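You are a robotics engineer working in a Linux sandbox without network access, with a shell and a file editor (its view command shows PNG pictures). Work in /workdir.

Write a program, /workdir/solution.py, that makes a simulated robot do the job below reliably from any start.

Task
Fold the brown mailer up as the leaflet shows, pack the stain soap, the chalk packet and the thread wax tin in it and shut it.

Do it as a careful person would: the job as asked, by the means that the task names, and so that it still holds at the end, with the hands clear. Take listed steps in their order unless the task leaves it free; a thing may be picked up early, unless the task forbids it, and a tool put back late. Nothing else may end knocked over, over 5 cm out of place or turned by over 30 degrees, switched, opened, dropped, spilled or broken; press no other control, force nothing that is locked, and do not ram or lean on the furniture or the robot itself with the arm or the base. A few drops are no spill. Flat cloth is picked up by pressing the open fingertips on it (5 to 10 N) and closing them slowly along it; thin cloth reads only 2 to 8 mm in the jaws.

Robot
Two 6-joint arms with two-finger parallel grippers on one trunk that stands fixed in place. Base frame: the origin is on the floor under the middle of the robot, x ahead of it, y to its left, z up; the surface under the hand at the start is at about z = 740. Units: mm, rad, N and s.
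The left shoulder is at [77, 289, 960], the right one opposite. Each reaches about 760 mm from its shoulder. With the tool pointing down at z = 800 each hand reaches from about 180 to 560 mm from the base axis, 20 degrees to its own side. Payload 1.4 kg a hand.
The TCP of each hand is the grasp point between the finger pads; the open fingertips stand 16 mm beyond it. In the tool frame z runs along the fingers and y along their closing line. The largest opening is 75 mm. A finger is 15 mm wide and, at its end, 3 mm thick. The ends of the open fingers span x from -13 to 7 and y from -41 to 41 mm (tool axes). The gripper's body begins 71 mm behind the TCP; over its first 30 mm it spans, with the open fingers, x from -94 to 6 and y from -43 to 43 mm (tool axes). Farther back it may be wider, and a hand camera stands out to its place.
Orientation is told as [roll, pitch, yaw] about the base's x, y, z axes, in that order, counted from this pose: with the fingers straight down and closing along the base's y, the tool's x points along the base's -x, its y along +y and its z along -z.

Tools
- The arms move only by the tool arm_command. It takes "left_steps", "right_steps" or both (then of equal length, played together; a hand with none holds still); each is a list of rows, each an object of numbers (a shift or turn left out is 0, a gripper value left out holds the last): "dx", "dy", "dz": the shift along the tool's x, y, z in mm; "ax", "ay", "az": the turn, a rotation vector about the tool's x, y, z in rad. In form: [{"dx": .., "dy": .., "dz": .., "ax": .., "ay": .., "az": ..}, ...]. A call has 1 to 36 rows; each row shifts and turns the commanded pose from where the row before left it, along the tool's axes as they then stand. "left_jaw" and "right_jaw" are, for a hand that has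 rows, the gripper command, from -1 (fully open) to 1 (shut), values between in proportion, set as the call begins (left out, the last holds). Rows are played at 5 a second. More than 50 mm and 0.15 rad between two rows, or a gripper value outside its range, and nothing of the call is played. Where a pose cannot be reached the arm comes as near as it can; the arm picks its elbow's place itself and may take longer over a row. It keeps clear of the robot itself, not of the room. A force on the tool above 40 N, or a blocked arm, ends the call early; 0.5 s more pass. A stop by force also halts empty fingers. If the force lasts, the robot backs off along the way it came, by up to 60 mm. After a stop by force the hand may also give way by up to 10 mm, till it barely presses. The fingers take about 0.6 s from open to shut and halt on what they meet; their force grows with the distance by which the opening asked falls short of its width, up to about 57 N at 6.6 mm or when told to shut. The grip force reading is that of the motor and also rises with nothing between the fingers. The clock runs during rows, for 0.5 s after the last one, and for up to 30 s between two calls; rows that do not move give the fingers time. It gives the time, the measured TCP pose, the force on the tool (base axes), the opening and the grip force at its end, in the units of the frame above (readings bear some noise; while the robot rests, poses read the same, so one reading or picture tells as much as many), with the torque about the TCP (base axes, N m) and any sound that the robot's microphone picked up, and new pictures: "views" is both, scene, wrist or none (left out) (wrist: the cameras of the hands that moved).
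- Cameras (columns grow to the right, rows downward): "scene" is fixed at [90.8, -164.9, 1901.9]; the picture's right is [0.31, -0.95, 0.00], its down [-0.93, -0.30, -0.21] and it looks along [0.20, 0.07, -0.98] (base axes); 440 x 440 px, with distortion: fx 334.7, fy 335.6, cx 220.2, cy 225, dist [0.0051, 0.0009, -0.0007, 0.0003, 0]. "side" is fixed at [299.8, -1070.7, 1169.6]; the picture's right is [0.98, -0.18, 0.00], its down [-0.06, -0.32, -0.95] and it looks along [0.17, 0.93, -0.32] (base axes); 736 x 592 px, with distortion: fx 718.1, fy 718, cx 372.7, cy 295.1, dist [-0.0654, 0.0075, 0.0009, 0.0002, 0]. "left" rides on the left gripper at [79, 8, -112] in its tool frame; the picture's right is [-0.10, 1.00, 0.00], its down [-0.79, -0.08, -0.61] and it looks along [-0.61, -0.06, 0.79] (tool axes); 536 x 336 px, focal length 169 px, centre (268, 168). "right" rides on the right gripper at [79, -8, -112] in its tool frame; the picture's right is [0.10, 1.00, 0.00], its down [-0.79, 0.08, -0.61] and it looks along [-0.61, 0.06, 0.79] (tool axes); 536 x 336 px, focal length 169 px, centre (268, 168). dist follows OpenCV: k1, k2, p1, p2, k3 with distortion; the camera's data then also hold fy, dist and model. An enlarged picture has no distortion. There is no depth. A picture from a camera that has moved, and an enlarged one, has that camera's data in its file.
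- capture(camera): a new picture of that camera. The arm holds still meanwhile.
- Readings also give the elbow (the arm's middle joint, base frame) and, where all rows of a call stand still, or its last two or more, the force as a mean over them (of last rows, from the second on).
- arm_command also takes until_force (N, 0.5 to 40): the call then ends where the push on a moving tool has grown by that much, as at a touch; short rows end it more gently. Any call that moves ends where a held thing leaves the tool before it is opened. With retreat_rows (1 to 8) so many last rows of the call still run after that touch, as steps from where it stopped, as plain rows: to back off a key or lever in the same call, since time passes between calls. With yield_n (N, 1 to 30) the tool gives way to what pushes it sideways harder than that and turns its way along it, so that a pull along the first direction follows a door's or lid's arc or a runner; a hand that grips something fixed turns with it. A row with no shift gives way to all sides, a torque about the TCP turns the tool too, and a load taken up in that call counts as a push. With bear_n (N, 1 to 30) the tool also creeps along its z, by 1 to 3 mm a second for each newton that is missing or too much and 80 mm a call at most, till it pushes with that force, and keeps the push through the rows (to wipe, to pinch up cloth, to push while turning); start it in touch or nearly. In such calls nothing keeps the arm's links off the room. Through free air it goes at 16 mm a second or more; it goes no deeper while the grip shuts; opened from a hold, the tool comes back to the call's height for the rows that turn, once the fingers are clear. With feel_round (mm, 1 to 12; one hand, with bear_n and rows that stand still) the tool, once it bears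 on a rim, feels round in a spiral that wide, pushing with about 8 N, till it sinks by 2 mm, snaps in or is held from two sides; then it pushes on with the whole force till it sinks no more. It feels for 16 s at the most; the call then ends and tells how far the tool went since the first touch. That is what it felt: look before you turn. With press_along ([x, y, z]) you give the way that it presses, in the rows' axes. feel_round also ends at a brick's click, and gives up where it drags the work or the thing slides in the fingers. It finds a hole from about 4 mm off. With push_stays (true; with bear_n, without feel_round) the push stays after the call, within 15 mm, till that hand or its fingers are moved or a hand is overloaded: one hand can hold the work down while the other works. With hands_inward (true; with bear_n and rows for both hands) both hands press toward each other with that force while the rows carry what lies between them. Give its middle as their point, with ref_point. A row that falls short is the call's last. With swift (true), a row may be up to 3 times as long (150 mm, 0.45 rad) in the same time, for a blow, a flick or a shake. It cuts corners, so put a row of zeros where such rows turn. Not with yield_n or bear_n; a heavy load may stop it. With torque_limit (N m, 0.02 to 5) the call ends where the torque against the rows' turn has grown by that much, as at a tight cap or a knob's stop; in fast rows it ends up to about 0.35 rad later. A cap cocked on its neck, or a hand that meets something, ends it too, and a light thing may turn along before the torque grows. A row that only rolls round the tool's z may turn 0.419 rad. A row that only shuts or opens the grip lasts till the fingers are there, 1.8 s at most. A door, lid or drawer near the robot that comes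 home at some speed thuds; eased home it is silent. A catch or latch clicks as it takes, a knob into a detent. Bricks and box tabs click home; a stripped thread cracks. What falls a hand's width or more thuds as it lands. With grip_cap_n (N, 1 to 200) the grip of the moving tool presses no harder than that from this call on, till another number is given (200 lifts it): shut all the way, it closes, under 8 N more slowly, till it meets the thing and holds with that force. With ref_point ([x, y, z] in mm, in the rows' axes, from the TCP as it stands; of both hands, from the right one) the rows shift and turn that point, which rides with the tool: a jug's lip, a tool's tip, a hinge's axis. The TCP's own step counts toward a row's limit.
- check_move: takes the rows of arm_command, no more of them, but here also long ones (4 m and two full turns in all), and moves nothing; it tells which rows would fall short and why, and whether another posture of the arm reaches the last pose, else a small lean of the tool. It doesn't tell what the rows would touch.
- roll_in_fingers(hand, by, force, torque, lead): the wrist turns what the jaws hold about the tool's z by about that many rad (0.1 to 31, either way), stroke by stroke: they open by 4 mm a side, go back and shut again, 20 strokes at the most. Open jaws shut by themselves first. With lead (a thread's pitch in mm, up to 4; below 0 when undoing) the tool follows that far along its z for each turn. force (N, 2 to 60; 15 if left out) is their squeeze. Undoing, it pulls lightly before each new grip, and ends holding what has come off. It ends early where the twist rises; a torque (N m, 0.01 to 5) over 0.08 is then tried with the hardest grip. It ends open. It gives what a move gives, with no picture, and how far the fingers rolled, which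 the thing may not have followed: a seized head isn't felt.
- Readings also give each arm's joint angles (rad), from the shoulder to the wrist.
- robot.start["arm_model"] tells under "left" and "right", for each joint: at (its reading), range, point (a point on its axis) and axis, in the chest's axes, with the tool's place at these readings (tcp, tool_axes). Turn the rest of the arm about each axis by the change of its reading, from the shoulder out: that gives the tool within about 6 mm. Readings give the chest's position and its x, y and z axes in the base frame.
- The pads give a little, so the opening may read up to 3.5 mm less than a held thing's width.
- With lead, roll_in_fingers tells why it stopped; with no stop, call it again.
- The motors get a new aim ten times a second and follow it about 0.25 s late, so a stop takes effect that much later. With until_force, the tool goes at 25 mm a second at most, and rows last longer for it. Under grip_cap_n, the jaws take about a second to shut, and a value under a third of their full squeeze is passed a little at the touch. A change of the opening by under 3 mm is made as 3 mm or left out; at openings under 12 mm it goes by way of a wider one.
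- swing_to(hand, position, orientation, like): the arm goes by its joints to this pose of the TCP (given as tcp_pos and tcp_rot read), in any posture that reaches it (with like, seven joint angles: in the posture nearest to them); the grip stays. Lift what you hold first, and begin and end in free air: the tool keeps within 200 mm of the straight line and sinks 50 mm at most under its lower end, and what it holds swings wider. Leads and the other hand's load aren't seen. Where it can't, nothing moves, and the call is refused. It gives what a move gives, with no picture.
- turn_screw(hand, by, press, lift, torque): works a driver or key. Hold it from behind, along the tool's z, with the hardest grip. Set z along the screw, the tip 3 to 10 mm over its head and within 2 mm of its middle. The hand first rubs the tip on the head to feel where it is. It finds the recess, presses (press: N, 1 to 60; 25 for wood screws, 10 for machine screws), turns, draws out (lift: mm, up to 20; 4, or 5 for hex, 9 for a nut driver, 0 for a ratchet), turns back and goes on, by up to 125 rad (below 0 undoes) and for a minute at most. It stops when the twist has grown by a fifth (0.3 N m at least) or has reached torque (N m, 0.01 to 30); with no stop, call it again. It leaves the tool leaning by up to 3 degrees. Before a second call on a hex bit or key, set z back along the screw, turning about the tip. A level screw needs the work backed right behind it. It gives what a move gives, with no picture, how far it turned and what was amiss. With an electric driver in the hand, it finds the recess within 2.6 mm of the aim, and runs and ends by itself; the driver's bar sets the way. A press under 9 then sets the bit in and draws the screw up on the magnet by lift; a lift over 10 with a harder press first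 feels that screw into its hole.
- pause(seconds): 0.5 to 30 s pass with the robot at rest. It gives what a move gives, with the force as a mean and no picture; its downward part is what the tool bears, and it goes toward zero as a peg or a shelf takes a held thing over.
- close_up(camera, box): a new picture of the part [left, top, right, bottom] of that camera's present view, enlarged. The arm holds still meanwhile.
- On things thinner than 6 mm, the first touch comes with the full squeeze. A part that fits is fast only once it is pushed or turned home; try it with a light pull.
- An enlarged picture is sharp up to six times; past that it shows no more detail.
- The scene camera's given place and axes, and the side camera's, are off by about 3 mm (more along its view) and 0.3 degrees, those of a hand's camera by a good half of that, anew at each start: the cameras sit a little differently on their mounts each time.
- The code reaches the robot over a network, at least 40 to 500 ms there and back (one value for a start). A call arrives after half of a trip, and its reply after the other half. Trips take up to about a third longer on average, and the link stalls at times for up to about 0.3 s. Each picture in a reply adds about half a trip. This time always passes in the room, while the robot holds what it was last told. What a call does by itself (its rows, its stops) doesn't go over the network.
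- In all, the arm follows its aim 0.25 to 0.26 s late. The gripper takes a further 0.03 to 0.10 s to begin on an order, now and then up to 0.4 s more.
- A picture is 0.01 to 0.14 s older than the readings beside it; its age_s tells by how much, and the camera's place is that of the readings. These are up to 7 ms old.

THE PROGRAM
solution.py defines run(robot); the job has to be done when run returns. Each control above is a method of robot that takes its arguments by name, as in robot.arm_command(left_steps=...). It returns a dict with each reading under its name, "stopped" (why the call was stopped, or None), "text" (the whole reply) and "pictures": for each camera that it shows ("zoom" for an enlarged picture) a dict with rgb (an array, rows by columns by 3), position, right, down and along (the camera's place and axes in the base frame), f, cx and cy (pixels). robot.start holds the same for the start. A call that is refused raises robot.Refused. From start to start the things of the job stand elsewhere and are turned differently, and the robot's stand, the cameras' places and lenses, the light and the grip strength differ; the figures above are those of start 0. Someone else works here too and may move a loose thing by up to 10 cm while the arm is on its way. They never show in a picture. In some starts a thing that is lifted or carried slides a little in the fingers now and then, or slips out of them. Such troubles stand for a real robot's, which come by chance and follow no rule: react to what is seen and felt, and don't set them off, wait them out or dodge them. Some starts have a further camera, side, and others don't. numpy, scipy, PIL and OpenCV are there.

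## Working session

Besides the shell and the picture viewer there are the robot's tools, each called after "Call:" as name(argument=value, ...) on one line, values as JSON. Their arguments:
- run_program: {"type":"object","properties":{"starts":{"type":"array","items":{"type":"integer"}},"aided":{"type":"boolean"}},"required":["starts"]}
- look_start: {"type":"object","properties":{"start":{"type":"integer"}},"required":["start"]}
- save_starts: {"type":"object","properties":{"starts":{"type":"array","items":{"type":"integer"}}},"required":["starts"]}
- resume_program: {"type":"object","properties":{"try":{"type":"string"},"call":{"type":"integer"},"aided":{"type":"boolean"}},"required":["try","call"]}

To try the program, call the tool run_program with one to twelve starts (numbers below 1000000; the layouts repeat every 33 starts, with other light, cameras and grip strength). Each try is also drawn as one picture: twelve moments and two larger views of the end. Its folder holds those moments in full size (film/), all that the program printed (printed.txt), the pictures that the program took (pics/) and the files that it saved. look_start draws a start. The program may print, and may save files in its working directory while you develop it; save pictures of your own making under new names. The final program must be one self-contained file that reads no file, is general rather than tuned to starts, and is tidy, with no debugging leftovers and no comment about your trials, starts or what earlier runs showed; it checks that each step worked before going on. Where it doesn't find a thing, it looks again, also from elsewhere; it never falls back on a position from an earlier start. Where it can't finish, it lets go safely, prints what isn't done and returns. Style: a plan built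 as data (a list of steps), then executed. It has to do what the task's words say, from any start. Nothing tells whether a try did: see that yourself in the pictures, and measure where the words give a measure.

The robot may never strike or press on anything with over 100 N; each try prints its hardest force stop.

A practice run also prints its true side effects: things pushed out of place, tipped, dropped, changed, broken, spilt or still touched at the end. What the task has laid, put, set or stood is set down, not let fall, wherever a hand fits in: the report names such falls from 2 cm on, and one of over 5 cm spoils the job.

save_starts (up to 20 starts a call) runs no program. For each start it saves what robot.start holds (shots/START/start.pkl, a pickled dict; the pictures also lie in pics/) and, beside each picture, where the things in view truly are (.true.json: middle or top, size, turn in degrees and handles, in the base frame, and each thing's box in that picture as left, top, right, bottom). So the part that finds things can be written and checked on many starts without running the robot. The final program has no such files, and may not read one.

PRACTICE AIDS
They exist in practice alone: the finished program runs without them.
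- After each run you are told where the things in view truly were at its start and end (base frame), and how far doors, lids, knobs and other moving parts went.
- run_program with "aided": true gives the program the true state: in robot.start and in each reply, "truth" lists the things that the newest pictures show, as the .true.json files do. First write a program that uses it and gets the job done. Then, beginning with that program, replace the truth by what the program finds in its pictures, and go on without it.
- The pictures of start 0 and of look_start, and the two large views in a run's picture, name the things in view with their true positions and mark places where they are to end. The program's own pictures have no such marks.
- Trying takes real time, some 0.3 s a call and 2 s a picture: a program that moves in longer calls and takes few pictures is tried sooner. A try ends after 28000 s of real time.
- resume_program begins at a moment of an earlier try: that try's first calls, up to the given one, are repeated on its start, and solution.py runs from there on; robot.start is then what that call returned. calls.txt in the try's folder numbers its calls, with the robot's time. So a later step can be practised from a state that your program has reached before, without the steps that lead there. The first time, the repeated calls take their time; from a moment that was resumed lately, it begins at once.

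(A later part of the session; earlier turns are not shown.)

```bash
cd /workdir && sed -n 560,1080p solution.py
```

```text
        taken = cv2.morphologyEx((plan.seen & behind & ~cloth & ~card).astype(np.uint8), cv2.MORPH_OPEN, np.ones((4, 4)))
        _, labels, stats, _ = cv2.connectedComponentsWithStats(taken)
        taken = (taken > 0) & (stats[labels, cv2.CC_STAT_AREA] * plan.cell ** 2 > 6000)
        taken |= np.linalg.norm(plan.points[..., :2], axis=-1) < 100
        self.distances = cv2.distanceTransform((~taken).astype(np.uint8), cv2.DIST_L2, 5) * plan.cell

    def search(self, view, item):
        """Look for a thing wherever the table may reach and the camera sees it steeply enough."""
        foot, reach = view.pose.p[:2], 1.2 * (view.pose.p[2] - TABLE)
        low, high = np.minimum(self.low, self.high - self.SIZE), np.maximum(self.high, self.low + self.SIZE)
        return find_item(view, item, np.maximum(low, foot - reach), np.minimum(high, foot + reach))

    def inset(self, points):
        """How far points lie inside the table's edges."""
        return np.minimum(points[..., :2] - self.low, self.high - points[..., :2]).min(-1)

    def room(self, points):
        cells = np.clip(np.round(self.plan.cells(points)), 0, np.array(self.distances.shape[::-1]) - 1).astype(int)
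        return self.distances[cells[..., 1], cells[..., 0]]


# ---------------------------------------------------------------- the arms

TIP = Pose((0, 0, 16))
DOWN = np.diag([-1.0, 1.0, -1.0])
JOINTS = [0, 1, 3, 4, 5, 6]
# a hand's camera, palm and wrist as balls, each with the upper front corner of the space
# round the robot's beam that it must not enter
BULK = [((79, 0, -128), 2, (190, 440, 885)), ((-44, 0, -105), 50, (190, 440, 950)), ((-44, 0, -212), 53, (190, 440, 885))]


def berth(tip):
    """How many mm a hand at this pose stays off the robot's beam."""
    return min(np.linalg.norm(np.maximum(np.abs(tip(part)) - corner, 0)) - radius for part, radius, corner in BULK)


class Arm:
    """One arm's kinematics, its calibration and what it was last told.

    Poses are those of the point between the fingertips.
    """

    PLAY = np.radians([0.23, 0.07, 0.03, 0.05, 0.09, 0.07])
    SAG = np.radians([0, 0.04, 0.05, 0.6, 1.05, 0])
    STIFFNESS = vec(80, 80, 80, 10, 10, 10)
    # joint zeros, base shift, base tilt, camera shift, camera turn, extra sag
    SPREAD = np.r_[0.02, 0.02, 0.02, 0.04, 0.04, 0.04, 12, 8, 5, 0.01, 0.025, [1.7] * 3, [0.004] * 3, 0.001, 0.005]

    def __init__(self, name, start):
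        self.name = name
        model = start["arm_model"][name]
        self.zero = np.array(model["at"])[JOINTS]
        self.low, self.high = np.array(model["range"])[JOINTS].T
        chest = Pose(start["chest position"], np.array(start["chest axes"]).T)
        self.points = chest(np.array(model["point"])[JOINTS])
        self.axes = np.array([unit(chest.r @ a) for a in np.array(model["axis"])[JOINTS]])
        u, _, v = np.linalg.svd(np.array(model["tool_axes"]).T)
        self.home = chest * Pose(model["tcp"], u @ v) * TIP
        self.errors = np.zeros(len(self.SPREAD))
        self.sightings = []
        self.read(start)
        self.mount = self.nominal(self.q).inverse() * View(start["pictures"][name]).pose
        self.stand()

    def stand(self):
        """Take the arm as it stands for what it is told."""
        self.aim, self.sent = self.q.copy(), self.q.copy()
        self.way, self.trim, self.push = np.zeros((3, 6))
        self.goal = self.pose()

    def read(self, reply):
        self.q = np.array(reply[self.name + "_joint angles"])[JOINTS]
        self.width = reply[self.name + "_grip_width"]
        self.force = np.array(reply[self.name + "_wrist_force"])

    def chain(self, q):
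        """The tip's pose, and the joints' points and axes."""
        p, r, points, axes = np.zeros(3), np.eye(3), [], []
        for point, axis, angle in zip(self.points, self.axes, q - self.zero):
            o, a = p + r @ point, r @ axis
            step = rot(a * angle)
            p, r = o + step @ (p - o), step @ r
            points.append(o)
            axes.append(a)
        return Pose(p, r) * self.home, np.array(points), np.array(axes)

    def nominal(self, q):
        return self.chain(q)[0]

    def weight(self, q):
        """The torque of the arm's own weight on each joint."""
        tip, points, axes = self.chain(q)
        masses = np.array([(points[1] + points[2]) / 2, (points[2] + points[3]) / 2, points[4], tip((-40, 0, -126))])
        carried = np.array([[0, 0, 0, 0], [1.2, 1, 0.7, 0.8], [0, 1, 0.7, 0.8], [0, 0, 0.7, 0.8],
                            [0, 0, 0, 0.8], [0, 0, 0, 0.8]])
        levers = carried @ masses - carried.sum(1)[:, None] * points
        return -0.00981 * (levers[:, 1] * axes[:, 0] - levers[:, 0] * axes[:, 1])

    def true(self, q, play=0, errors=None, weight=None):
        """Where the tip really is at these readings."""
        e = self.errors if errors is None else errors
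        weight = self.weight(q) if weight is None else weight
        sag = (self.SAG + vec(0, e[17], 0, e[18], 0, 0)) * weight
        tip = self.nominal(q + e[:6] + sag - self.PLAY * play)
        tilt = rot(vec(e[9], e[10], 0))
        return Pose(self.points[0] + e[6:9] + tilt @ (tip.p - self.points[0]), tilt @ tip.r)

    def play(self):
        return np.clip((self.sent - self.q) / vec(0.004, 0.01, 0.01, 0.01, 0.01, 0.01), -1, 1)

    def strain(self):
        """The torque that each joint surely puts on the world, beyond its friction."""
        lag, drag = self.sent - self.q, self.drag(self.q)
        return self.STIFFNESS * (lag - np.clip(lag, -drag, drag))

    def pose(self):
        return self.true(self.q, self.play(), weight=self.weight(self.q) - self.strain())

    def torques(self, q, push):
        return self.jacobian(q).T @ push / 1000

    def bearable(self, q, push):
        """As much of a push as leaves no joint so far behind its command that the arm counts as blocked."""
        return push / max(1, (np.abs(self.torques(q, push)) / self.STIFFNESS + self.drag(q)).max() / 0.155)

    def lens(self, errors=None):
        e = self.errors if errors is None else errors
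        return self.mount.nudged(e[11:17])

    def jacobian(self, q):
        tip, points, axes = self.chain(q)
        return np.vstack([np.cross(axes, tip.p - points).T, axes.T])

    def solve(self, pose, q, push=np.zeros(6), free=np.ones(6)):
        """The readings near q that bring the tip nearest to a pose by the free joints, and the pose that they give."""
        weights = np.repeat((1, 30), 3)
        for _ in range(25):
            tip = self.true(q, weight=self.weight(q) - self.torques(q, push))
            step = np.linalg.lstsq(weights[:, None] * self.jacobian(q) * free, weights * tip.twist_to(pose), rcond=None)[0]
            if np.abs(step).max() < 1e-4:
                break
            q = q + step * min(1, 0.4 / np.abs(step).max())
        return q, tip

    def reach(self, pose, q, push=np.zeros(6)):
        """As `solve`, within the joints' ranges; for their sake the hand may be turned a little off the pose."""
        low, high, free = np.maximum(self.low + 0.09, (-9, -9, 0.35, -9, -9, -9)), self.high - 0.09, np.ones(6)
        for _ in range(3):
            q, tip = self.solve(pose, q, push, free)
            inside = (low <= q + 1e-6) & (q - 1e-6 <= high)
            if inside.all() and np.linalg.norm(tip.twist_to(pose) / np.repeat((3, 0.2), 3)) < 1:
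                return q, tip
            q, free = np.clip(q, low, high), free * inside
        raise Failed(f"the {self.name} hand cannot reach {pose.p.round()}")

    def slack(self, pose):
        """How many degrees the joints stay off their limits at this pose, or how many mm the hand stays off the robot's beam."""
        q, tip = self.solve(pose, self.zero)
        if np.linalg.norm(tip.p - pose.p) > 0.5:
            return -1
        return min(berth(self.nominal(q)), np.degrees(min((q - self.low).min(), (self.high - q).min(), q[2] - 0.25)))

    def drag(self, q):
        """By how much each joint trails its command for friction."""
        return np.radians([0.25, np.clip(0.175 * self.weight(q)[1] - 0.3, 0.5, 2), 0.9, 0.8, 0.85, 0.85])

    def command(self):
        """The joint command that brings the arm to rest at its aim."""
        spring = self.torques(self.aim, self.push) / self.STIFFNESS
        return np.clip(self.aim + self.drag(self.aim) * self.way + self.trim + spring, self.low + 0.04, self.high - 0.04)

    def learn(self, lens, information):
        """Refit the calibration with one more measured pose of the hand's camera."""
        spread = 0.3 * np.linalg.inv(information) + np.diag(np.repeat((0.5, 0.0015), 3) ** 2)
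        self.sightings.append((self.q, self.play(), self.weight(self.q), lens,
                               np.linalg.cholesky(np.linalg.inv(spread)).T))

        def misses(scaled):
            e = scaled * self.SPREAD
            return np.concatenate([scaled] + [w @ (self.true(q, play, e, weight) * self.lens(e)).twist_to(seen)
                                              for q, play, weight, seen, w in self.sightings])

        fit = least_squares(misses, self.errors / self.SPREAD, loss="soft_l1", f_scale=2, max_nfev=12)
        self.errors = fit.x * self.SPREAD
        self.goal = self.true(self.aim)


def between(start, waypoints, step, angle):
    """Poses from start through the waypoints, at most step mm and angle rad apart."""
    poses = []
    for goal in waypoints:
        twist = start.twist_to(goal)
        n = max(1, int(np.ceil(max(np.linalg.norm(twist[:3]) / step, np.linalg.norm(twist[3:]) / angle) - 1e-6)))
        poses += [start.nudged(twist * (i + 1) / n) for i in range(n)]
        start = goal
    return poses


class Waypoint(namedtuple("Waypoint", "pose wrench")):
    """A pose of the fingertips, and the force and torque (N mm) that they are to put on the world there."""

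    def __new__(cls, pose, force=(0, 0, 0), torque=(0, 0, 0)):
        return super().__new__(cls, pose, np.r_[force, torque].astype(float))

    def shifted(self, by):
        return Waypoint(self.pose.shifted(by))


class Body:
    """Moves the two arms and takes pictures."""

    def __init__(self, robot):
        self.robot = robot
        self.arms = {h: Arm(h, robot.start) for h in HANDS}
        self.lenses = {camera: View(robot.start["pictures"][camera]) for camera in CAMERAS}
        self.overhead = self.lenses["scene"].pose
        self.clicks = 0

    def call(self, control, **arguments):
        reply = getattr(self.robot, control)(**arguments)
        self.clicks += str(reply.get("heard")).count("click")
        return reply

    def play(self, commands, jaws=None, rest=0, **options):
        """Send joint commands, one list for each hand that moves, as rows."""
        n = max(len(c) for c in commands.values()) + rest
        commands = {h: c + c[-1:] * (n - len(c)) for h, c in commands.items()}
        tracks = {h: [self.arms[h].nominal(q) * TIP.inverse() for q in [self.arms[h].sent] + c] for h, c in commands.items()}
        rows, sources, passed = {h: [] for h in commands}, [], {h: [self.arms[h].sent] for h in commands}
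        for i in range(n):
            parts = max(len(between(t[i], [t[i + 1]], 48, 0.145)) for t in tracks.values())
            sources += [i] * parts
            for h, t in tracks.items():
                poses = [t[i].nudged(t[i].twist_to(t[i + 1]) * k / parts) for k in range(parts + 1)]
                passed[h] += list(np.linspace(passed[h][-1], commands[h][i], parts + 1)[1:])
                for a, b in zip(poses, poses[1:]):
                    step = a.inverse() * b
                    rows[h].append(dict(zip(("dx", "dy", "dz", "ax", "ay", "az"),
                                            np.r_[step.p, rotvec(step.r)].tolist())))
        grips = {h + "_jaw": float(np.clip(1 - opening / 37.5, -1, 1)) for h, opening in (jaws or {}).items()}
        for i in range(0, len(sources), 36):
            reply = self.call("arm_command", **{h + "_steps": r[i:i + 36] for h, r in rows.items()}, **grips, **options)
            for arm in self.arms.values():
                arm.read(reply)
            let_go = re.search(r"row (\d+).*held thing left", reply["stopped"] or "")
            short = re.search(r"(left|right) hand out of reach.*?row (\d+).*?short by ([1-9][\d.]*)", reply["text"])
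            if let_go:
                told, done = {h: [arm.sent] for h, arm in self.arms.items()}, sources[min(i + int(let_go[1]), len(sources)) - 1]
                for arm in self.arms.values():
                    arm.sent = arm.q.copy()
                return self.play({**told, **{h: c[done:] for h, c in commands.items()}}, jaws, 1, **options)
            if reply["stopped"]:
                for arm in self.arms.values():
                    arm.stand()
                raise Failed(f"an arm was {reply['stopped'].split(';')[0]}")
            if short:
                row = i + int(short[2])
                for h in commands:
                    length = np.linalg.norm([rows[h][row - 1][axis] for axis in ("dx", "dy", "dz")])
                    missing = min(1, float(short[3]) / (length + 0.1)) * (h == short[1])
                    self.arms[h].stand()
                    self.arms[h].sent = passed[h][row] + missing * (passed[h][row - 1] - passed[h][row])
                raise Failed(f"the {short[1]} hand has come to the end of its reach")
        for h, c in commands.items():
            self.arms[h].sent = c[-1]

    def drive(self, plans, **options):
        """Play each hand's list of (joint angles, pose, wrench)."""
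        commands = {h: [] for h in plans}
        for h, plan in plans.items():
            arm = self.arms[h]
            for q, arm.goal, arm.push in plan:
                arm.way = np.clip(arm.way + (q - arm.aim) / 0.004, -1, 1)
                arm.trim = arm.trim * np.exp(-np.abs(q - arm.aim).max() / 0.9)
                arm.aim = q
                commands[h].append(arm.command())
        self.play(commands, **options)

    def travel(self, ways, **options):
        """Take each hand by its joints through poses in free air."""
        plans = {}
        for h, waypoints in ways.items():
            arm, plans[h] = self.arms[h], []
            q = arm.aim
            for goal, _ in waypoints:
                end, goal = arm.reach(goal, arm.zero)
                n = int(np.abs(end - q).max() / 0.1) + 1
                plans[h] += [(q + (end - q) * t, goal, np.zeros(6)) for t in np.arange(1, n + 1) / n]
                q = end
        self.drive(plans, **options)

    def move(self, ways, step=25, **options):
        """Take each hand straight from waypoint to waypoint."""
        plans = {}
        for h, waypoints in ways.items():
            arm, plans[h] = self.arms[h], []
            q, pose, push = arm.aim, arm.goal, arm.push
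            for goal, force in waypoints:
                twist = pose.twist_to(goal)
                n = int(np.ceil(max(np.linalg.norm(twist[:3]) / step, np.linalg.norm(twist[3:]) / 0.1,
                                    np.linalg.norm((force - push)[:3]) / 3, 1e-3)))
                for t in np.arange(1, n + 1) / n:
                    wrench = arm.bearable(q, push + (force - push) * t)
                    q, tip = arm.reach(pose.nudged(twist * t), q, wrench)
                    plans[h].append((q, tip, wrench))
                pose, push = goal, force
        self.drive(plans, **options)

    def follow(self, hand, waypoints, step=10, gain=0.7, most=3, **options):
        """Take a hand through its waypoints, making up at each for what it missed, with at most so many newtons."""
        arm = self.arms[hand]
        for waypoint in waypoints:
            self.move({hand: [waypoint]}, step, **options)
            lag = np.linalg.solve(arm.jacobian(arm.q), arm.pose().twist_to(arm.goal))
            limit = most * vec(0.5, 0.5, 0.4, 0.25, 0.2, 0.06) / arm.STIFFNESS + arm.drag(arm.aim)
            arm.trim = np.clip(arm.trim + gain * lag, -limit, limit)

    def anchor(self, hand):
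        """Tell a hand in free air its pose outright. Rows only add to a command, which a stop or an unreached row alters."""
        arm = self.arms[hand]
        tcp = arm.nominal(arm.sent) * TIP.inverse()
        arm.read(self.call("swing_to", hand=hand, position=tcp.p.tolist(), like=np.insert(arm.sent, 2, 0).tolist(),
                           orientation=np.array(roll_pitch_yaw(tcp.r @ DOWN)).tolist()))

    def grip(self, hand, opening, rest=3, **options):
        self.play({hand: [self.arms[hand].sent]}, {hand: opening}, rest, **options)

    def camera(self, name):
        return self.overhead if name == "scene" else self.arms[name].pose() * self.arms[name].lens()

    def view(self, camera, points=None):
        """A new picture: the whole of it, or an enlarged part that holds these points."""
        if points is None:
            reply, name = self.call("capture", camera=camera), camera
        else:
            whole = self.lenses[camera]
            uv, size = whole.project(points, self.camera(camera)), vec(*whole.rgb.shape[1::-1])
            low, high = np.clip(uv.min(0), 0, size), np.clip(uv.max(0), 0, size)
            half = np.maximum((high - low) / 2, size / 12)
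            middle = np.clip((low + high) / 2, half, size - half)
            box = np.r_[middle - half, middle + half].astype(int).tolist()
            reply, name = self.call("close_up", camera=camera, box=box), "zoom"
        return View(reply["pictures"][name], self.camera(camera))


# ---------------------------------------------------------------- ways to hold the hands

def facing(yaw, lean=0, towards=0):
    """A tool orientation: fingers down and turned by yaw, then leant so that the tips lead towards an azimuth."""
    return turn(turn(Z, towards) @ -Y, lean) @ turn(Z, yaw) @ DOWN


def pointing(lean_x, lean_y, camera):
    """A tool orientation whose tips lead by these angles along x and y, with the hand's camera towards a direction."""
    z = unit((np.tan(np.radians(lean_x)), np.tan(np.radians(lean_y)), -1))
    y = unit(np.cross(z, camera))
    return np.c_[np.cross(y, z), y, z]


def side(hand):
    """The sign of the mailer's x on a hand's side, once the mailer faces the robot."""
    return 1 if hand == "right" else -1


def other(hand):
    return HANDS[hand == "left"]


def leaning(hand, outward, backward, camera=-90):
    """`pointing` as the right hand would, with the camera towards an azimuth; the left hand's is the mirror image."""
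    return pointing(side(hand) * outward, backward, turn(Z, camera) @ X * (side(hand), 1, 1))


def from_shoulder(hand, points):
    return np.asarray(points)[..., :2] - (60, -300 * side(hand))


def natural(hand, point):
    """The most upright pose in which a hand easily reaches a point."""
    out = from_shoulder(hand, point)
    return Pose(point, facing(azimuth(out), max(0, (np.linalg.norm(out) - 385) / 6.3), azimuth(out)))


def along(value, table):
    """Interpolates the row of a table whose first column has this value."""
    table = np.array(table, float)
    return [np.interp(value, table[:, 0], column) for column in table.T[1:]]


# ---------------------------------------------------------------- where the mailer goes

MIDDLE = vec(0, 55, 0)


def _press_spots():
    polygons = [np.array(p[3], np.float32) for p in PANELS.values()]
    return np.array([(x, y, CARD) for x in range(-225, 226, 15) for y in range(-112, 300, 15)
                     if max(cv2.pointPolygonTest(g, (x, y), True) for g in polygons) > 8
                     and np.linalg.norm(BLANK_RIM[0] - (x, y, CARD), axis=1).min() > 28])


PRESS_SPOTS = _press_spots()


def slide_path(start, goal, turning):
    """Poses of the blank while it turns about its middle and that middle goes straight."""
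    a, b = start(MIDDLE), goal(MIDDLE)
    n = int(max(abs(turning) / 4, np.linalg.norm(b - a) / 10)) + 1
    return [on_table(*(a + (b - a) * t)[:2], start.yaw + turning * t) * Pose(-MIDDLE) for t in np.arange(n + 1) / n]


def crowding(table, poses):
    """A cost that grows as the flat blank comes near other things."""
    rims = np.array([pose(BLANK_RIM[0][::4]) for pose in poses])
    return (np.maximum(0, 40 - table.room(rims).min(1)) ** 2).sum()


def raising_place(table):
    """Where the front and back walls are raised: askew, so that each hand reaches one, and clear of the robot's beam."""
    return min((on_table(415, y, -30) for y in range(-20, 81, 10)), key=lambda place: place.p[1] + crowding(table, [place]))


def working_place(table):
    """Where the mailer stands for the rest of the job: square in front of the robot."""
    return on_table(np.interp(table.low[0], (150, 200, 310, 350), (375, 395, 395, 425)), 0, -90)


def plan_slide(table, start, goal):
    """The blank's best path from start to goal, straight or by way of a place with room to turn."""
    short = wrap(goal.yaw - start.yaw)
    paths = []
    for turning in [short] + [short - 360 * np.sign(short)] * int(abs(short) > 100):
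        paths.append(slide_path(start, goal, turning))
        for x, y, share in product(range(0, 81, 40), range(-40, 121, 40), (0, 0.5)):
            via = on_table(max(350, table.low[0] + 110) + x, y, start.yaw + share * turning) * Pose(-MIDDLE)
            paths.append(slide_path(start, via, share * turning) + slide_path(via, goal, (1 - share) * turning)[1:])
    return min(paths, key=lambda path: crowding(table, path) + 30 * len(path))


# ---------------------------------------------------------------- the job

def sight_pose(hand, x, y, z, yaw, lean, towards):
    """A pose given for the left hand; the right hand's is the mirror image."""
    s = -side(hand)
    return Pose((x, s * y, z), facing(s * yaw, lean, s * towards))


WATCH = (280, 250, 1040, -45, 35, -45)
ASIDE = (180, 520, 970, 30, 5, 30)


class Work:
    """What is known of the scene, and the moves that all steps share. Points are in the mailer's frame."""

    def __init__(self, robot):
        self.body = Body(robot)
        self.arms = self.body.arms
        self.box, self.table = None, None
        self.shape = dict.fromkeys(PANELS, 0)
        self.places, self.retakes, self.laden, self.latched = {}, {}, set(), set()

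    def park(self, sight=WATCH, hands=HANDS):
        poses = {h: sight_pose(h, *sight) for h in hands}
        ways = {h: [Waypoint(pose)] for h, pose in poses.items() if np.linalg.norm(self.arms[h].goal.p - pose.p) > 15}
        if ways:
            self.body.travel(ways, jaws=dict.fromkeys(ways, 75))
            for hand in hands:
                self.body.anchor(hand)

    def around(self, margin, flat=()):
        """Points that enclose the mailer, also if some of its creases should be flat."""
        points = [corners(name, pose, 0) for shape in (self.shape, {**self.shape, **dict.fromkeys(flat, 0)})
                  for name, pose in panel_poses(self.box, shape).items()]
        return (np.concatenate(points)[:, None] + cuboid((-margin, -margin, 0), (margin, margin, 0))).reshape(-1, 3)

    def look(self, *creases):
        """Find the mailer and measure these creases, and those of its walls and lid that may have given way."""
        watched = [name for name in ("floor", "front", "back") if self.shape[name] and not self.latched]
        watched += [name for name in PANELS if "ear" in name and PANELS[name][0] in watched]
        watched += ["lid"] * bool(self.shape["back"] and "floor" not in watched)
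        locked = [f"{hand} {name}" for hand in self.latched for name in ("top", "inner", "front ear", "back ear")]
        for hand in self.latched:
            self.shape.update(dict.fromkeys((*locked, f"{hand} outer", "front", "back"), 90), floor=0)
        loose = [name for name in PANELS if name in (*creases, *watched) and name not in locked]
        expected = self.box
        for sight, margin in ((WATCH, 45), (WATCH, 100), (ASIDE, 200)):
            self.park(sight)
            self.views = [self.body.view("scene", self.around(margin, creases))]
            found, share = search_mailer(self.views[0], self.box, self.shape, 44, margin + 90)
            if share > 0.2:
                moved, self.box = np.linalg.norm(found.p - self.box.p), found
                if moved < margin:
                    break
        else:
            raise Failed("the mailer is not to be seen")
        self.box = fit_mailer(self.views[0], self.box, self.shape, loose)
        if loose:
            self.park()
            self.views += [self.body.view(hand, self.around(25, creases)) for hand in HANDS]
            guesses = [self.box, expected] if apart(self.box, expected) > 3 else [self.box]
            self.box, self.shape = fit_shape(self.views, guesses, self.shape, loose)

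    def tip(self, point, r, finger=(0, 0, 0), force=(0, 0, 0)):
        """The waypoint that puts a point of the fingers at a point with a force."""
        pose, force = self.box * Pose(point, r) * Pose(-np.asarray(finger)), self.box.r @ force
        return Waypoint(pose, force, np.cross(pose.r @ finger, force))

    def panel(self, name, angles={}):
        return panel_poses(Pose(), {**self.shape, **angles})[name]

    def against(self, name, spot, angles, r, finger=(0, 0, 0), across=0, inward=0):
        """The waypoint that pushes a spot of a panel's outer face, across the panel and towards its crease."""
        pose = self.panel(name, angles)
        point = pose(spot)
        point[2] = max(point[2], 0)
        return self.tip(point, r, finger, pose.r @ (across * Z + inward * np.cross(PANELS[name][2], Z)))

    def where(self, hand, finger=(0, 0, 0)):
        return self.box.inverse()(self.arms[hand].pose()(finger))

    def hold(self, hand, point, r, force=20):
```

```bash
cd /workdir && sed -n 1080,1560p solution.py
```

```text
    def hold(self, hand, point, r, force=20):
        """Press a flat panel on the table with shut fingertips, partly along them to spare the wrist."""
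        point = vec(*point, CARD)
        self.body.travel({hand: [self.tip(point - 90 * r[:, 2] + 30 * Z, r)]}, jaws={hand: 0})
        self.body.move({hand: [self.tip(point + 20 * Z, r), self.tip(point + 4 * Z, r),
                               self.tip(point, r, force=force * unit(r[:, 2] * (0.4, 0.4, 0) - Z))]}, step=15)

    def pinch(self, hand, panel, **options):
        self.body.grip(hand, 0, **options)
        if not 0.8 < self.arms[hand].width < 6:
            raise Failed(f"the {panel} is not between the fingers")

    def on_front(self, hand, angle, force=0, back=0):
        """The waypoint at which the fingers stand astride the front wall and press it on the table."""
        r = leaning(hand, -24, 90 - angle, 0)
        return self.tip(self.panel("front", {"front": angle})((58 * side(hand), -104, 1.5)) - back * r[:, 2], r, force=-force * Z)

    def pinch_front(self, hand, force):
        """Take the front wall between the fingers, set it upright and press the mailer on the table by it."""
        gate = self.on_front(hand, 87).shifted(self.box.r @ (120 * side(hand), -15, 110))
        self.body.travel({hand: [gate, self.on_front(hand, 87, back=70)]}, jaws={hand: 44})
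        self.body.follow(hand, [self.on_front(hand, 87, back=back) for back in (40, 15, 0)])
        self.pinch(hand, "front wall")
        self.body.move({hand: [self.on_front(hand, 87, force)]})
        self.shape["front"] = 87

    def hold_side(self, hand, y=0):
        """Press the mailer on the table by the top of a side wall, clear of the lid's way."""
        s, r, top = side(hand), leaning(hand, -36, 5), vec(100.5 * side(hand), y, 72)
        self.body.travel({hand: [self.tip((220 * s, y / 2 - 30, 170), r), self.tip(top + (25 * s, 0, 45), r)]}, jaws={hand: 0})
        for _ in range(3):
            self.body.follow(hand, [self.tip(top + height * Z, r) for height in (25, 14, 6)])
            self.body.move({hand: [self.tip(top, r), self.tip(top, r, force=(-2.5 * s, 0, -18))]}, 5, rest=2)
            slip = self.where(hand) - top
            if slip[2] > -9:
                return
            self.withdraw(hand, 30)
            top[0] -= 4 * np.sign(slip[0])
        raise Failed(f"the {hand} hand slips off the side wall")

    def withdraw(self, hand, by=90, opening=None):
        """Take the load off, open the fingers if told to, and draw back along them; or upwards, if the robot is in the way."""
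        arm = self.arms[hand]
        rest, way = Waypoint(arm.goal), -by * arm.goal.r[:, 2]
        if berth(arm.nominal(arm.aim).shifted(way + 12 * Z)) < 15:
            way = by * Z
        if opening:
            self.body.move({hand: [rest]}, step=5)
            self.body.grip(hand, opening, grip_cap_n=200)
        self.body.move({hand: [rest, rest.shifted(12 * Z), rest.shifted(12 * Z + way)]}, rest=2)

    def let_go(self):
        """After a trouble: set down what is carried, take the load off both hands, free the fingers and draw them back."""
        for hand in sorted(HANDS, key=lambda h: np.linalg.norm(self.arms[h].push[:3])):
            arm = self.arms[hand]
            if arm.goal.p[2] < TABLE + 200:
                try:
                    if hand in self.laden:
                        self.laden.discard(hand)
                        down = Pose((*arm.goal.p[:2], TABLE + GRASP_HEIGHT), arm.goal.r)
                        self.body.move({hand: [Waypoint(down, -3 * Z)]}, 6, rest=2)
                        arm.goal = arm.pose()
                    self.withdraw(hand, 70, min(75, arm.width + 25) if 0.8 < arm.width else None)
                except (Failed, self.body.robot.Refused) as trouble:
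                    print(f"The {hand} hand does not draw back freely: {trouble}.")

    def catch(self, hand, edge, inward, r, finger):
        """Set a fingertip on the table outside a flat panel's edge and slide it in; whether it met the edge."""
        edge = vec(*edge, 0)
        for gap in (5, 8, 11):
            start = edge - gap * inward
            self.body.move({hand: [self.tip(start + 25 * Z, r, finger), self.tip(start + 8 * Z, r, finger)]}, step=15)
            self.body.move({hand: [self.tip(start, r, finger), self.tip(start, r, finger, -4 * Z)]}, step=3)
            landed = self.where(hand, finger)
            goal = landed + inward * ((edge - landed) @ inward)
            self.body.move({hand: [self.tip(landed, r, finger, 1.5 * inward - 4 * Z),
                                   self.tip(goal, r, finger, 3 * inward - 4 * Z),
                                   self.tip(goal, r, finger, 5 * inward - 4 * Z)]}, step=2, rest=1)
            caught = self.where(hand, finger)
            if (edge - landed) @ inward > -1 and (caught - edge) @ inward < 6 and caught[2] - landed[2] < 2:
                return True
            self.body.move({hand: [self.tip(caught - 12 * inward + 3 * Z, r, finger)]})
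        return False


# ---- getting ready

SIGHTS = [(330, 200, 900, 0, 10, -30), (360, 120, 830, -70, 10, -60), (300, 90, 850, -120, 25, -90),
          (400, 60, 820, 20, 35, 0), (380, 0, 830, -40, 35, -100), (280, 60, 820, 40, 5, 0),
          (380, 180, 810, -20, 25, -120)]
CLOSE_SIGHTS = [(400, 150, 800, -10, 45, -85), (400, 20, 810, 80, 25, -40), (440, 90, 830, -90, 30, -30),
                (360, 60, 800, -25, 45, -35), WATCH]


def survey(work):
    """Find the blank and the table, and correct the overhead camera's pose by the blank."""
    work.park(ASIDE)
    whole = work.body.view("scene")
    rough, share = search_mailer(whole, on_table(450, 0, 0), work.shape, 180, 300)
    if share < 0.5:
        raise Failed("the blank is not in the picture")
    view = work.body.view("scene", rough(cuboid((-270, -150, 0), (270, 330, 0))))
    given = view.pose = work.body.lenses["scene"].pose
    fit_to_blank(view, rough, 12)
    seen = given * view.pose.inverse() * rough
    middle = seen(MIDDLE)
    middle = given.p + (middle - given.p) * (TABLE - given.p[2]) / (middle[2] - given.p[2])
    work.box = on_table(*middle[:2], seen.yaw) * Pose(-MIDDLE)
    view.pose = given
    fit_to_blank(view, work.box, 5, (4, 0.005))
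    whole.pose = work.body.overhead = view.pose
    work.table = Table(whole, work.box)
    found = {item: work.table.search(whole, item) for item in ITEMS}
    work.places = {item: pose for item, pose in found.items() if pose}


def calibrate(work, hand, sights):
    """Learn where a hand truly is from its camera's pictures of the flat blank."""
    arm, before = work.arms[hand], work.box
    known, errors = list(arm.sightings), arm.errors
    for pose in [sight_pose(hand, *sight) for sight in sights]:
        if arm.slack(pose) < 5:
            continue
        work.body.travel({hand: [Waypoint(pose)]}, rest=2)
        view = work.body.view(hand)
        agree, information = fit_to_blank(view, work.box, 25 if len(arm.sightings) < 3 else 12)
        if agree > 50:
            arm.learn(view.pose, information)
    work.look()
    if apart(work.box, before) > 5:
        arm.sightings, arm.errors = known, errors
        raise Failed("the blank moved while it served as the reference")
    if len(arm.sightings) < 3:
        raise Failed(f"the {hand} hand's camera does not see the blank")


def slide_stroke(work, path):
    """Press on the flat blank with both hands and take it as far along a path as they reach."""
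    tracks = np.array([pose(PRESS_SPOTS) for pose in path])
    room = {}
    for h in HANDS:
        out = np.linalg.norm(from_shoulder(h, tracks), axis=-1)
        room[h] = np.minimum.reduce([590 - out, out - 250, tracks[..., 0] - max(work.table.low[0] + 25, 300),
                                     150 - np.linalg.norm(tracks - tracks[0], axis=-1)])
    spans = np.linalg.norm(PRESS_SPOTS[:, None] - PRESS_SPOTS, axis=-1) - 200
    across = tracks[:, :, None, 1] - tracks[:, None, :, 1] - 180
    margin = np.minimum(np.minimum(room["left"][:, :, None], room["right"][:, None]), np.minimum(spans, across))
    margin = np.minimum.accumulate(margin)
    last = int((margin.max((1, 2)) >= 0).sum()) - 1
    if last < 1:
        raise Failed("the blank is out of reach")
    ways = {h: tracks[:last + 1, i] for h, i in zip(HANDS, np.unravel_index(margin[last].argmax(), spans.shape))}

    def at(hand, point, height=0, force=(0, 0, 0)):
        return Waypoint(natural(hand, point).shifted(height * Z), force)

    work.body.travel({h: [at(h, w[0], 60)] for h, w in ways.items()}, jaws=dict.fromkeys(HANDS, 0))
    work.body.move({h: [at(h, w[0], 10), at(h, w[0], 0, -10 * Z)] for h, w in ways.items()}, step=12)
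    work.body.move({h: [at(h, p, 0, 5 * unit(d) - 10 * Z) for p, d in zip(w, np.gradient(w, axis=0))]
                    for h, w in ways.items()}, step=40)
    work.body.move({h: [at(h, w[-1], 0, -8 * Z), at(h, w[-1], 5), at(h, w[-1], 60)] for h, w in ways.items()})
    work.box = path[last]


def slide_blank(work):
    goal = raising_place(work.table)
    for _ in range(12):
        if close_to(work.box, goal, 12, 3.5):
            return
        slide_stroke(work, plan_slide(work.table, work.box, goal))
        work.look()
    raise Failed("the blank does not slide into place")


# ---- handling the things

GRASP_HEIGHT = 7
SEARCH_SIGHTS = [WATCH, ASIDE, (330, 330, 980, 0, 15, 0), (300, 130, 1000, -30, 15, -30), (300, 260, 960, -90, 0, 0),
                 (270, 340, 960, 100, 0, 0), (270, 500, 960, 100, 0, 0), (480, 380, 1000, 0, 25, 0)]


def spot_item(work, item):
    """Where a thing lies; if that is not known, look for it with all cameras, and with the hands moved about."""
    for sight, camera in product(SEARCH_SIGHTS, CAMERAS):
        if not work.places.get(item):
            work.park(sight)
            work.places[item] = work.table.search(work.body.view(camera), item)
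    if not work.places[item]:
        raise Failed(f"the {item.name} is not to be seen")
    return work.places[item]


def glance(work, hand, item, near, hidden=0, under=0):
    """Look for a thing near a pose through a hand's camera.

    `hidden` mm of it may be out of sight, and it may lie on something `under` mm high.
    """
    work.places[item] = find_item(work.body.view(hand), item._replace(height=item.height + under),
                                  near.p[:2] - 160, near.p[:2] + 160, 16 + hidden)
    return work.places[item]


def neighbours(work, item):
    return [(i, pose) for i, pose in work.places.items() if pose and i != item]


def hand_for(pose):
    return "left" if pose.p[1] > 0 else "right"


def hover(grasp):
    return Waypoint(grasp.shifted(45 * Z - 55 * grasp.r[:, 2]))


def plan_grasp(work, item, pose, packing):
    """The grasp across a thing's width: at its packing lean, or at any lean and a little askew. None if there is none."""
    if packing and pose.p[0] < 270:
        return None
    hand = hand_for(pose)
    arm, outward = work.arms[hand], azimuth(from_shoulder(hand, pose.p))
    if item.length == item.width:
        choices = [(abs(off) / 3, outward + off, 0) for off in (0, 30, -30, 60, -60)]
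    else:
        quarters = (0, 90, 180, 270) if item.length < 60 else (0, 180)
        choices = [(abs(wrap(pose.yaw + quarter - outward)) / 10 + abs(skew), pose.yaw + quarter + skew, skew)
                   for quarter, skew in product(quarters, (0,) if packing else (0, 10, -10, 18, -18))]
    leans = [item.lean] if packing else [item.lean, -15, 0, 10, 20, 30, 41]
    for _, yaw, _, lean in sorted((cost + abs(lean - item.lean) / 8, yaw, skew, lean)
                                  for (cost, yaw, skew), lean in product(choices, leans)):
        grasp = Pose(pose.p + GRASP_HEIGHT * Z, facing(yaw, lean, yaw))
        fingers = grasp([(x, y, 0) for x in (-12, 6) for y in (-44, 44)])
        if all(gap_to(i, p, fingers).min() > 3 for i, p in neighbours(work, item)) \
                and min(arm.slack(grasp), arm.slack(hover(grasp).pose)) > 8:
            return grasp
    return None


def pick(work, item, packing):
    """Take a thing after a last look through the hand's camera.

    Returns the hand and its pose in the thing's frame, or None if the thing does not lie as it was thought to.
    """
    hand, planned = hand_for(work.places[item]), plan_grasp(work, item, work.places[item], packing)
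    work.park(hands=[other(hand)])
    work.body.travel({hand: [hover(planned)]}, jaws={hand: 75}, rest=6)
    pose = glance(work, hand, item, planned)
    grasp = pose and plan_grasp(work, item, pose, packing)
    if not grasp or np.linalg.norm(planned.twist_to(grasp) / np.repeat((25, 0.6), 3)) > 1:
        return None
    work.places[item] = None
    work.body.follow(hand, [Waypoint(grasp.shifted(up * Z - back * grasp.r[:, 2]))
                            for up, back in ((35, 20), (28, 5), (18, 0), (8, 0), (0, 0))])
    work.body.grip(hand, 0, rest=6, grip_cap_n=25)
    work.laden.add(hand)
    check_held(work, hand, item)
    return hand, Pose(GRASP_HEIGHT * Z, turn(Z, 90 - azimuth(grasp.r[:, 1])) @ grasp.r)


def check_held(work, hand, item):
    if not item.width - 6 < work.arms[hand].width < item.width + 20:
        work.laden.discard(hand)
        raise Failed(f"the {item.name} is not between the fingers")


def carry(work, hand, item, waypoints, step=25):
    """Take a held thing from waypoint to waypoint, giving the robot's beam a berth."""
    arm = work.arms[hand]
    for waypoint in waypoints:
        way = [next((p for p in (pose.shifted(x * X) for x in range(0, 91, 10)) if arm.slack(p) > 6), pose)
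               for pose in between(arm.goal, [waypoint.pose], 50, 0.2)[:-1]]
        work.body.move({hand: [*map(Waypoint, way), waypoint]}, step)
        check_held(work, hand, item)


def drag(work, item, swept):
    """Draw a thing that is too far off or too near for a grasp to where it can be taken.

    The fingertips hook behind it; where they do not reach so far, they bear on its top.
    """
    pose = work.places[item]
    hand = hand_for(pose)
    out = from_shoulder(hand, pose.p)
    pull, r = X, facing(0, np.interp(pose.p[0], (160, 190), (-24, -14)), 0)
    if np.linalg.norm(out) > 400:
        pull = -vec(*unit(out), 0)
        r = turn(np.cross(Z, pull), np.clip((np.linalg.norm(out) - 420) / 4.5, 20, 60)) @ facing(azimuth(out) - 90 * side(hand))
    way = pose.p + np.outer(range(-40, 121, 20), pull)
    for neighbour, place in neighbours(work, item):
        if gap_to(neighbour, place, way).min() < 55 and plan_grasp(work, neighbour, place, False):
            set_aside(work, neighbour, np.r_[swept, way + 25 * np.cross(pull, Z), way - 25 * np.cross(pull, Z)])
    work.park(hands=[other(hand)])
    work.body.travel({hand: [hover(Pose(pose.p + item.height * Z - 20 * pull, r))]}, jaws={hand: 75}, rest=6)
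    seen = glance(work, hand, item, pose)
    if seen and np.linalg.norm(seen.p - pose.p) < 25:
        top, work.places[item] = seen.p + item.height * Z, None
        start = next((point for point in top - np.outer(range(50, 0, -8), pull)
                      if work.arms[hand].slack(Pose(point, r)) > 8 and work.table.room(point) > 25), top)
        work.body.follow(hand, [Waypoint(Pose(start + up * Z - back * r[:, 2], r)) for up, back in ((25, 20), (15, 5), (6, 0))],
                         jaws={hand: 0})
        work.body.move({hand: [Waypoint(Pose(start, r), -4 * Z), Waypoint(Pose(top + 90 * pull, r), 3 * pull - 4 * Z)]}, 8)
        work.withdraw(hand, 60)


def swept_points(work):
    """Points of the table that the mailer will pass over or stand on."""
    first, second = raising_place(work.table), working_place(work.table)
    poses = plan_slide(work.table, work.box, first)[::2] + slide_path(first, second, second.yaw - first.yaw)[::2]
    fingers = [first([(40, -160, 0), (-10, 350, 0)]), second([(-300, -10, 0), (300, -10, 0)])]
    return np.concatenate(fingers + [pose(np.r_[BLANK_RIM[0][::5], PRESS_SPOTS[::4]]) for pose in poses + [first, second]])


def waiting_place(work, item, hand, grip, swept):
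    """A free place for a thing, where the hand that holds it can put it down and later take it for packing."""
    spots = np.array([(x, -side(hand) * y, TABLE) for x, y in product(range(290, 620, 15), range(290, 560, 15))])
    gaps = [np.linalg.norm(spots[:, None] - swept, axis=-1).min(1) - 75, work.table.room(spots) - 130,
            work.table.inset(spots) - 50, spots[:, 0] - work.table.low[0] - 85]
    gaps += [np.linalg.norm(spots - pose.p, axis=1) - 105 for _, pose in neighbours(work, item)]
    merit = np.minimum(np.min(gaps, 0), 15) - np.abs(np.linalg.norm(from_shoulder(hand, spots), axis=1) - 350) / 30 \
        - np.linalg.norm(spots - work.arms[hand].goal.p, axis=1) / 60
    for spot, askew in product(spots[np.argsort(-merit)[:60]], (0, 35, 60)):
        pose = on_table(*spot[:2], azimuth(from_shoulder(hand, spot)) + askew * side(hand))
        if work.arms[hand].slack((pose * grip).shifted((-15, 0, 28))) > 10 and plan_grasp(work, item, pose.shifted(-15 * X), True):
            return pose
    raise Failed(f"there is no free place for the {item.name}")


def set_aside(work, item, swept):
    """See to it that a thing lies clear of the swept points, where it can be taken for packing."""
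    gap = 35
    for _ in range(7):
        pose = spot_item(work, item)
        if gap_to(item, pose, swept).min() > gap and plan_grasp(work, item, pose, True):
            return
        if plan_grasp(work, item, pose, False) is None:
            drag(work, item, swept)
        elif taken := pick(work, item, False):
            hand, grip = taken
            place = waiting_place(work, item, hand, grip, swept)
            down, held = Waypoint(place * grip), work.arms[hand].goal
            carry(work, hand, item, [Waypoint(held.shifted(24 * Z - 8 * held.r[:, 2])), down.shifted(28 * Z)])
            carry(work, hand, item, [down.shifted(6 * Z), Waypoint(down.pose, -3 * Z)], 6)
            work.withdraw(hand, 70, 75)
            work.laden.clear()
            glance(work, hand, item, place)
            gap = 10
    raise Failed(f"the {item.name} does not get to a free place")


def clear_table(work):
    places = {item: spot_item(work, item) for item in ITEMS}
    swept = swept_points(work)
    for item in sorted(ITEMS, key=lambda i: np.linalg.norm(from_shoulder(hand_for(places[i]), places[i].p))):
        set_aside(work, item, swept)
    work.look()


def packed(work, item):
    return (np.abs(work.box.inverse()(spot_item(work, item).p)[:2]) < (85, 50)).all()


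def set_down(work, hand, item, down, heights):
    """Lower a held thing on to the mailer's floor, let go of it there and look at it from above."""
    work.body.follow(hand, [down.shifted(h * Z) for h in heights])
    check_held(work, hand, item)
    work.body.move({hand: [Waypoint(down.pose, -3 * Z)]}, 3, rest=1)
    work.body.move({hand: [down]})
    work.body.grip(hand, work.arms[hand].width + 11, grip_cap_n=200)
    work.laden.clear()
    work.retakes[item] = 0
    work.body.move({hand: [down.shifted(25 * Z), down.shifted(90 * Z)]}, 15)
    work.body.grip(hand, 75)
    glance(work, hand, item, down.pose, 22)


def bring_in(work, item):
    """Set a thing on the mailer's floor; next to a side wall it goes down on its inner edge first."""
    for _ in range(4):
        set_aside(work, item, work.box([(x, y, 0) for x in range(-100, 101, 25) for y in range(-60, 61, 30)]))
        work.look()
        if taken := pick(work, item, True):
            break
    else:
        raise Failed(f"the {item.name} is not where a hand can take it")
    hand, grip = taken
    s, held = side(hand), work.arms[hand].goal
    flat = Pose((*item.spot, CARD), turn(Z, 90))
    down = Waypoint(work.box * hinge(flat.p + np.sign(item.roll) * item.width / 2 * X, Y, item.roll) * flat * grip)
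    low, beside = (Waypoint(work.box * Pose(spot, flat.r) * grip) for spot in ((225 * s, -5, 32), (215 * s, -45, 95)))
    above = Waypoint(work.box * Pose((item.spot[0], min(item.spot[1], -15), 95), flat.r) * grip)
    work.retakes[item] = 3
    carry(work, hand, item, [Waypoint(held.shifted(28 * Z)), low, beside, above, down.shifted(80 * Z)])
    set_down(work, hand, item, down, (65, 50, 36, 26, 14, 5))
    work.body.move({hand: [above, beside]}, 15)


def retake(work, item):
    """Take up a thing that has slipped out of the fingers into the mailer, and set it down in its own third of the floor."""
    def astride(x, y, height=0, back=0):
        x, y = np.clip((x, y), (-56, -28), (56, 24))
        r = pointing(np.interp(x, (-56, -36, 36, 56), (-14, 0, 0, 14)), np.interp(y, (-28, 24), (11, 38)), -Y)
        return work.tip(vec(x, y, CARD + GRASP_HEIGHT + height) - back * r[:, 2], r)

    pose = work.places[item]
    under = max([i.height for i, place in neighbours(work, item) if gap_to(i, place, pose.p) < 15], default=0)
    x, y, _ = work.box.inverse()(pose.p)
    hand = "right" if x > 0 else "left"
    arm, gate = work.arms[hand], work.tip((200 * side(hand), -45, 130), leaning(hand, 0, 20))
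    work.retakes[item] -= 1
    work.body.travel({hand: [gate, astride(x, y, 40, 80)]}, jaws={hand: 75}, rest=3)
    x, y, _ = work.box.inverse()((glance(work, hand, item, pose, 22, under) or pose).p)
    work.places[item] = None
    for back in (80, 60, 46, 34, 24, 15, 7, 0):
        work.body.follow(hand, [astride(x, y, under, back)], jaws={hand: item.width + 18})
        if back < 80 and np.linalg.norm(arm.pose().p - arm.goal.p) > 8:
            raise Failed(f"the fingers do not get down beside the {item.name}")
    work.body.grip(hand, 0, rest=6, grip_cap_n=25)
    work.laden.add(hand)
    check_held(work, hand, item)
    lane, further = np.clip(item.spot[0], -52, 52), max(y + 5, -15)
    work.body.move({hand: [astride(x, y, 28), astride(lane, further, 28)]}, 8)
    set_down(work, hand, item, astride(lane, further), (22, 12, 5))
    work.body.move({hand: [astride(lane, -15, 110), gate]}, 15)


def pack(work, item):
    if not packed(work, item):
        bring_in(work, item)
    elif work.retakes.get(item):
        retake(work, item)
    work.look()
    if not packed(work, item):
        raise Failed(f"the {item.name} is not in the mailer")


def clear_lane(work):
    """With the fingertips on their tops, draw packed things back from where the tuck is to go down inside the front wall."""
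    for _ in range(6):
        work.look("lid")
        lane = work.box([(x, -51, 0) for x in range(-85, 86, 5)])
        seen = [(item, find_item(view, item, work.box.p[:2] - 130, work.box.p[:2] + 130, 30))
                for item, view in product(ITEMS, work.views)]
        close = [(item, pose) for item, pose in seen if pose and gap_to(item, pose, lane).min() < 0]
        if not close:
            return
        item, pose = close[0]
        top = vec(*np.clip(work.box.inverse()(pose.p)[:2], (-65, -30), (65, 0)), CARD + item.height)
        hand = "right" if top[0] > 0 else "left"
        r = leaning(hand, 0, 15)
        work.hold_side(other(hand), -45)
        work.body.travel({hand: [work.tip((170 * side(hand), -50, 150), r), work.tip(top + (0, -15, 90), r)]}, jaws={hand: 0})
        work.body.follow(hand, [work.tip(top + height * Z, r) for height in (60, 40, 24, 12)])
        work.body.move({hand: [work.tip(top, r), work.tip(top, r, force=-3 * Z)]}, 3)
        work.body.follow(hand, [work.tip(top + back * Y, r, force=2 * Y - 3 * Z) for back in (4, 8, 12)], 3)
        for h in (hand, other(hand)):
            work.withdraw(h)
    print("A packed thing may still lie in the tuck's way.")


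# ---- folding. A crease keeps about six tenths of the angle that it is bent to, so each is bent well beyond its aim.

def crease_back(work):
    """Hold the back wall down and tip the floor up. On this long lever a fingertip's friction is enough to start it."""
    body, hand, x, finger, first = work.body, "right", 42, vec(0, -28, 0), work.shape["back"]

    def steep(floor):
        return pointing(0, 7 - floor / 4, -X)

    def edge(floor, across, inward, off=0):
        angles = {"floor": floor, "front": min(floor / 3, 5)}
        return work.against("front", (x, -131 - off, 0), angles, steep(floor), finger, across, inward)

    def face(floor, across=0, inward=0, depth=24):
        lean, = along(floor, [(20, 30), (100, 55)])
        bend = np.radians(min(floor + lean - 85, 0))
        spot = (x, depth * np.cos(bend) - 130.5, depth * np.sin(bend))
        return work.against("front", spot, {"floor": floor, "front": min(floor / 3, 6)}, pointing(0, lean, -X), finger, across, inward)

    work.hold("left", (-20, 88), pointing(25, -38, -X), 15)
    body.travel({hand: [face(first, depth=-20).shifted(70 * Z)]}, jaws={hand: 56})
    if first < 6 and work.catch(hand, (x, -130.5), Y, steep(0), finger):
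        body.move({hand: [edge(0, -4, 7), edge(1, 0, 7), edge(4, 0.7, 7), edge(12, 1.4, 6.5), edge(30, 1.6, 6)]}, 8)
```

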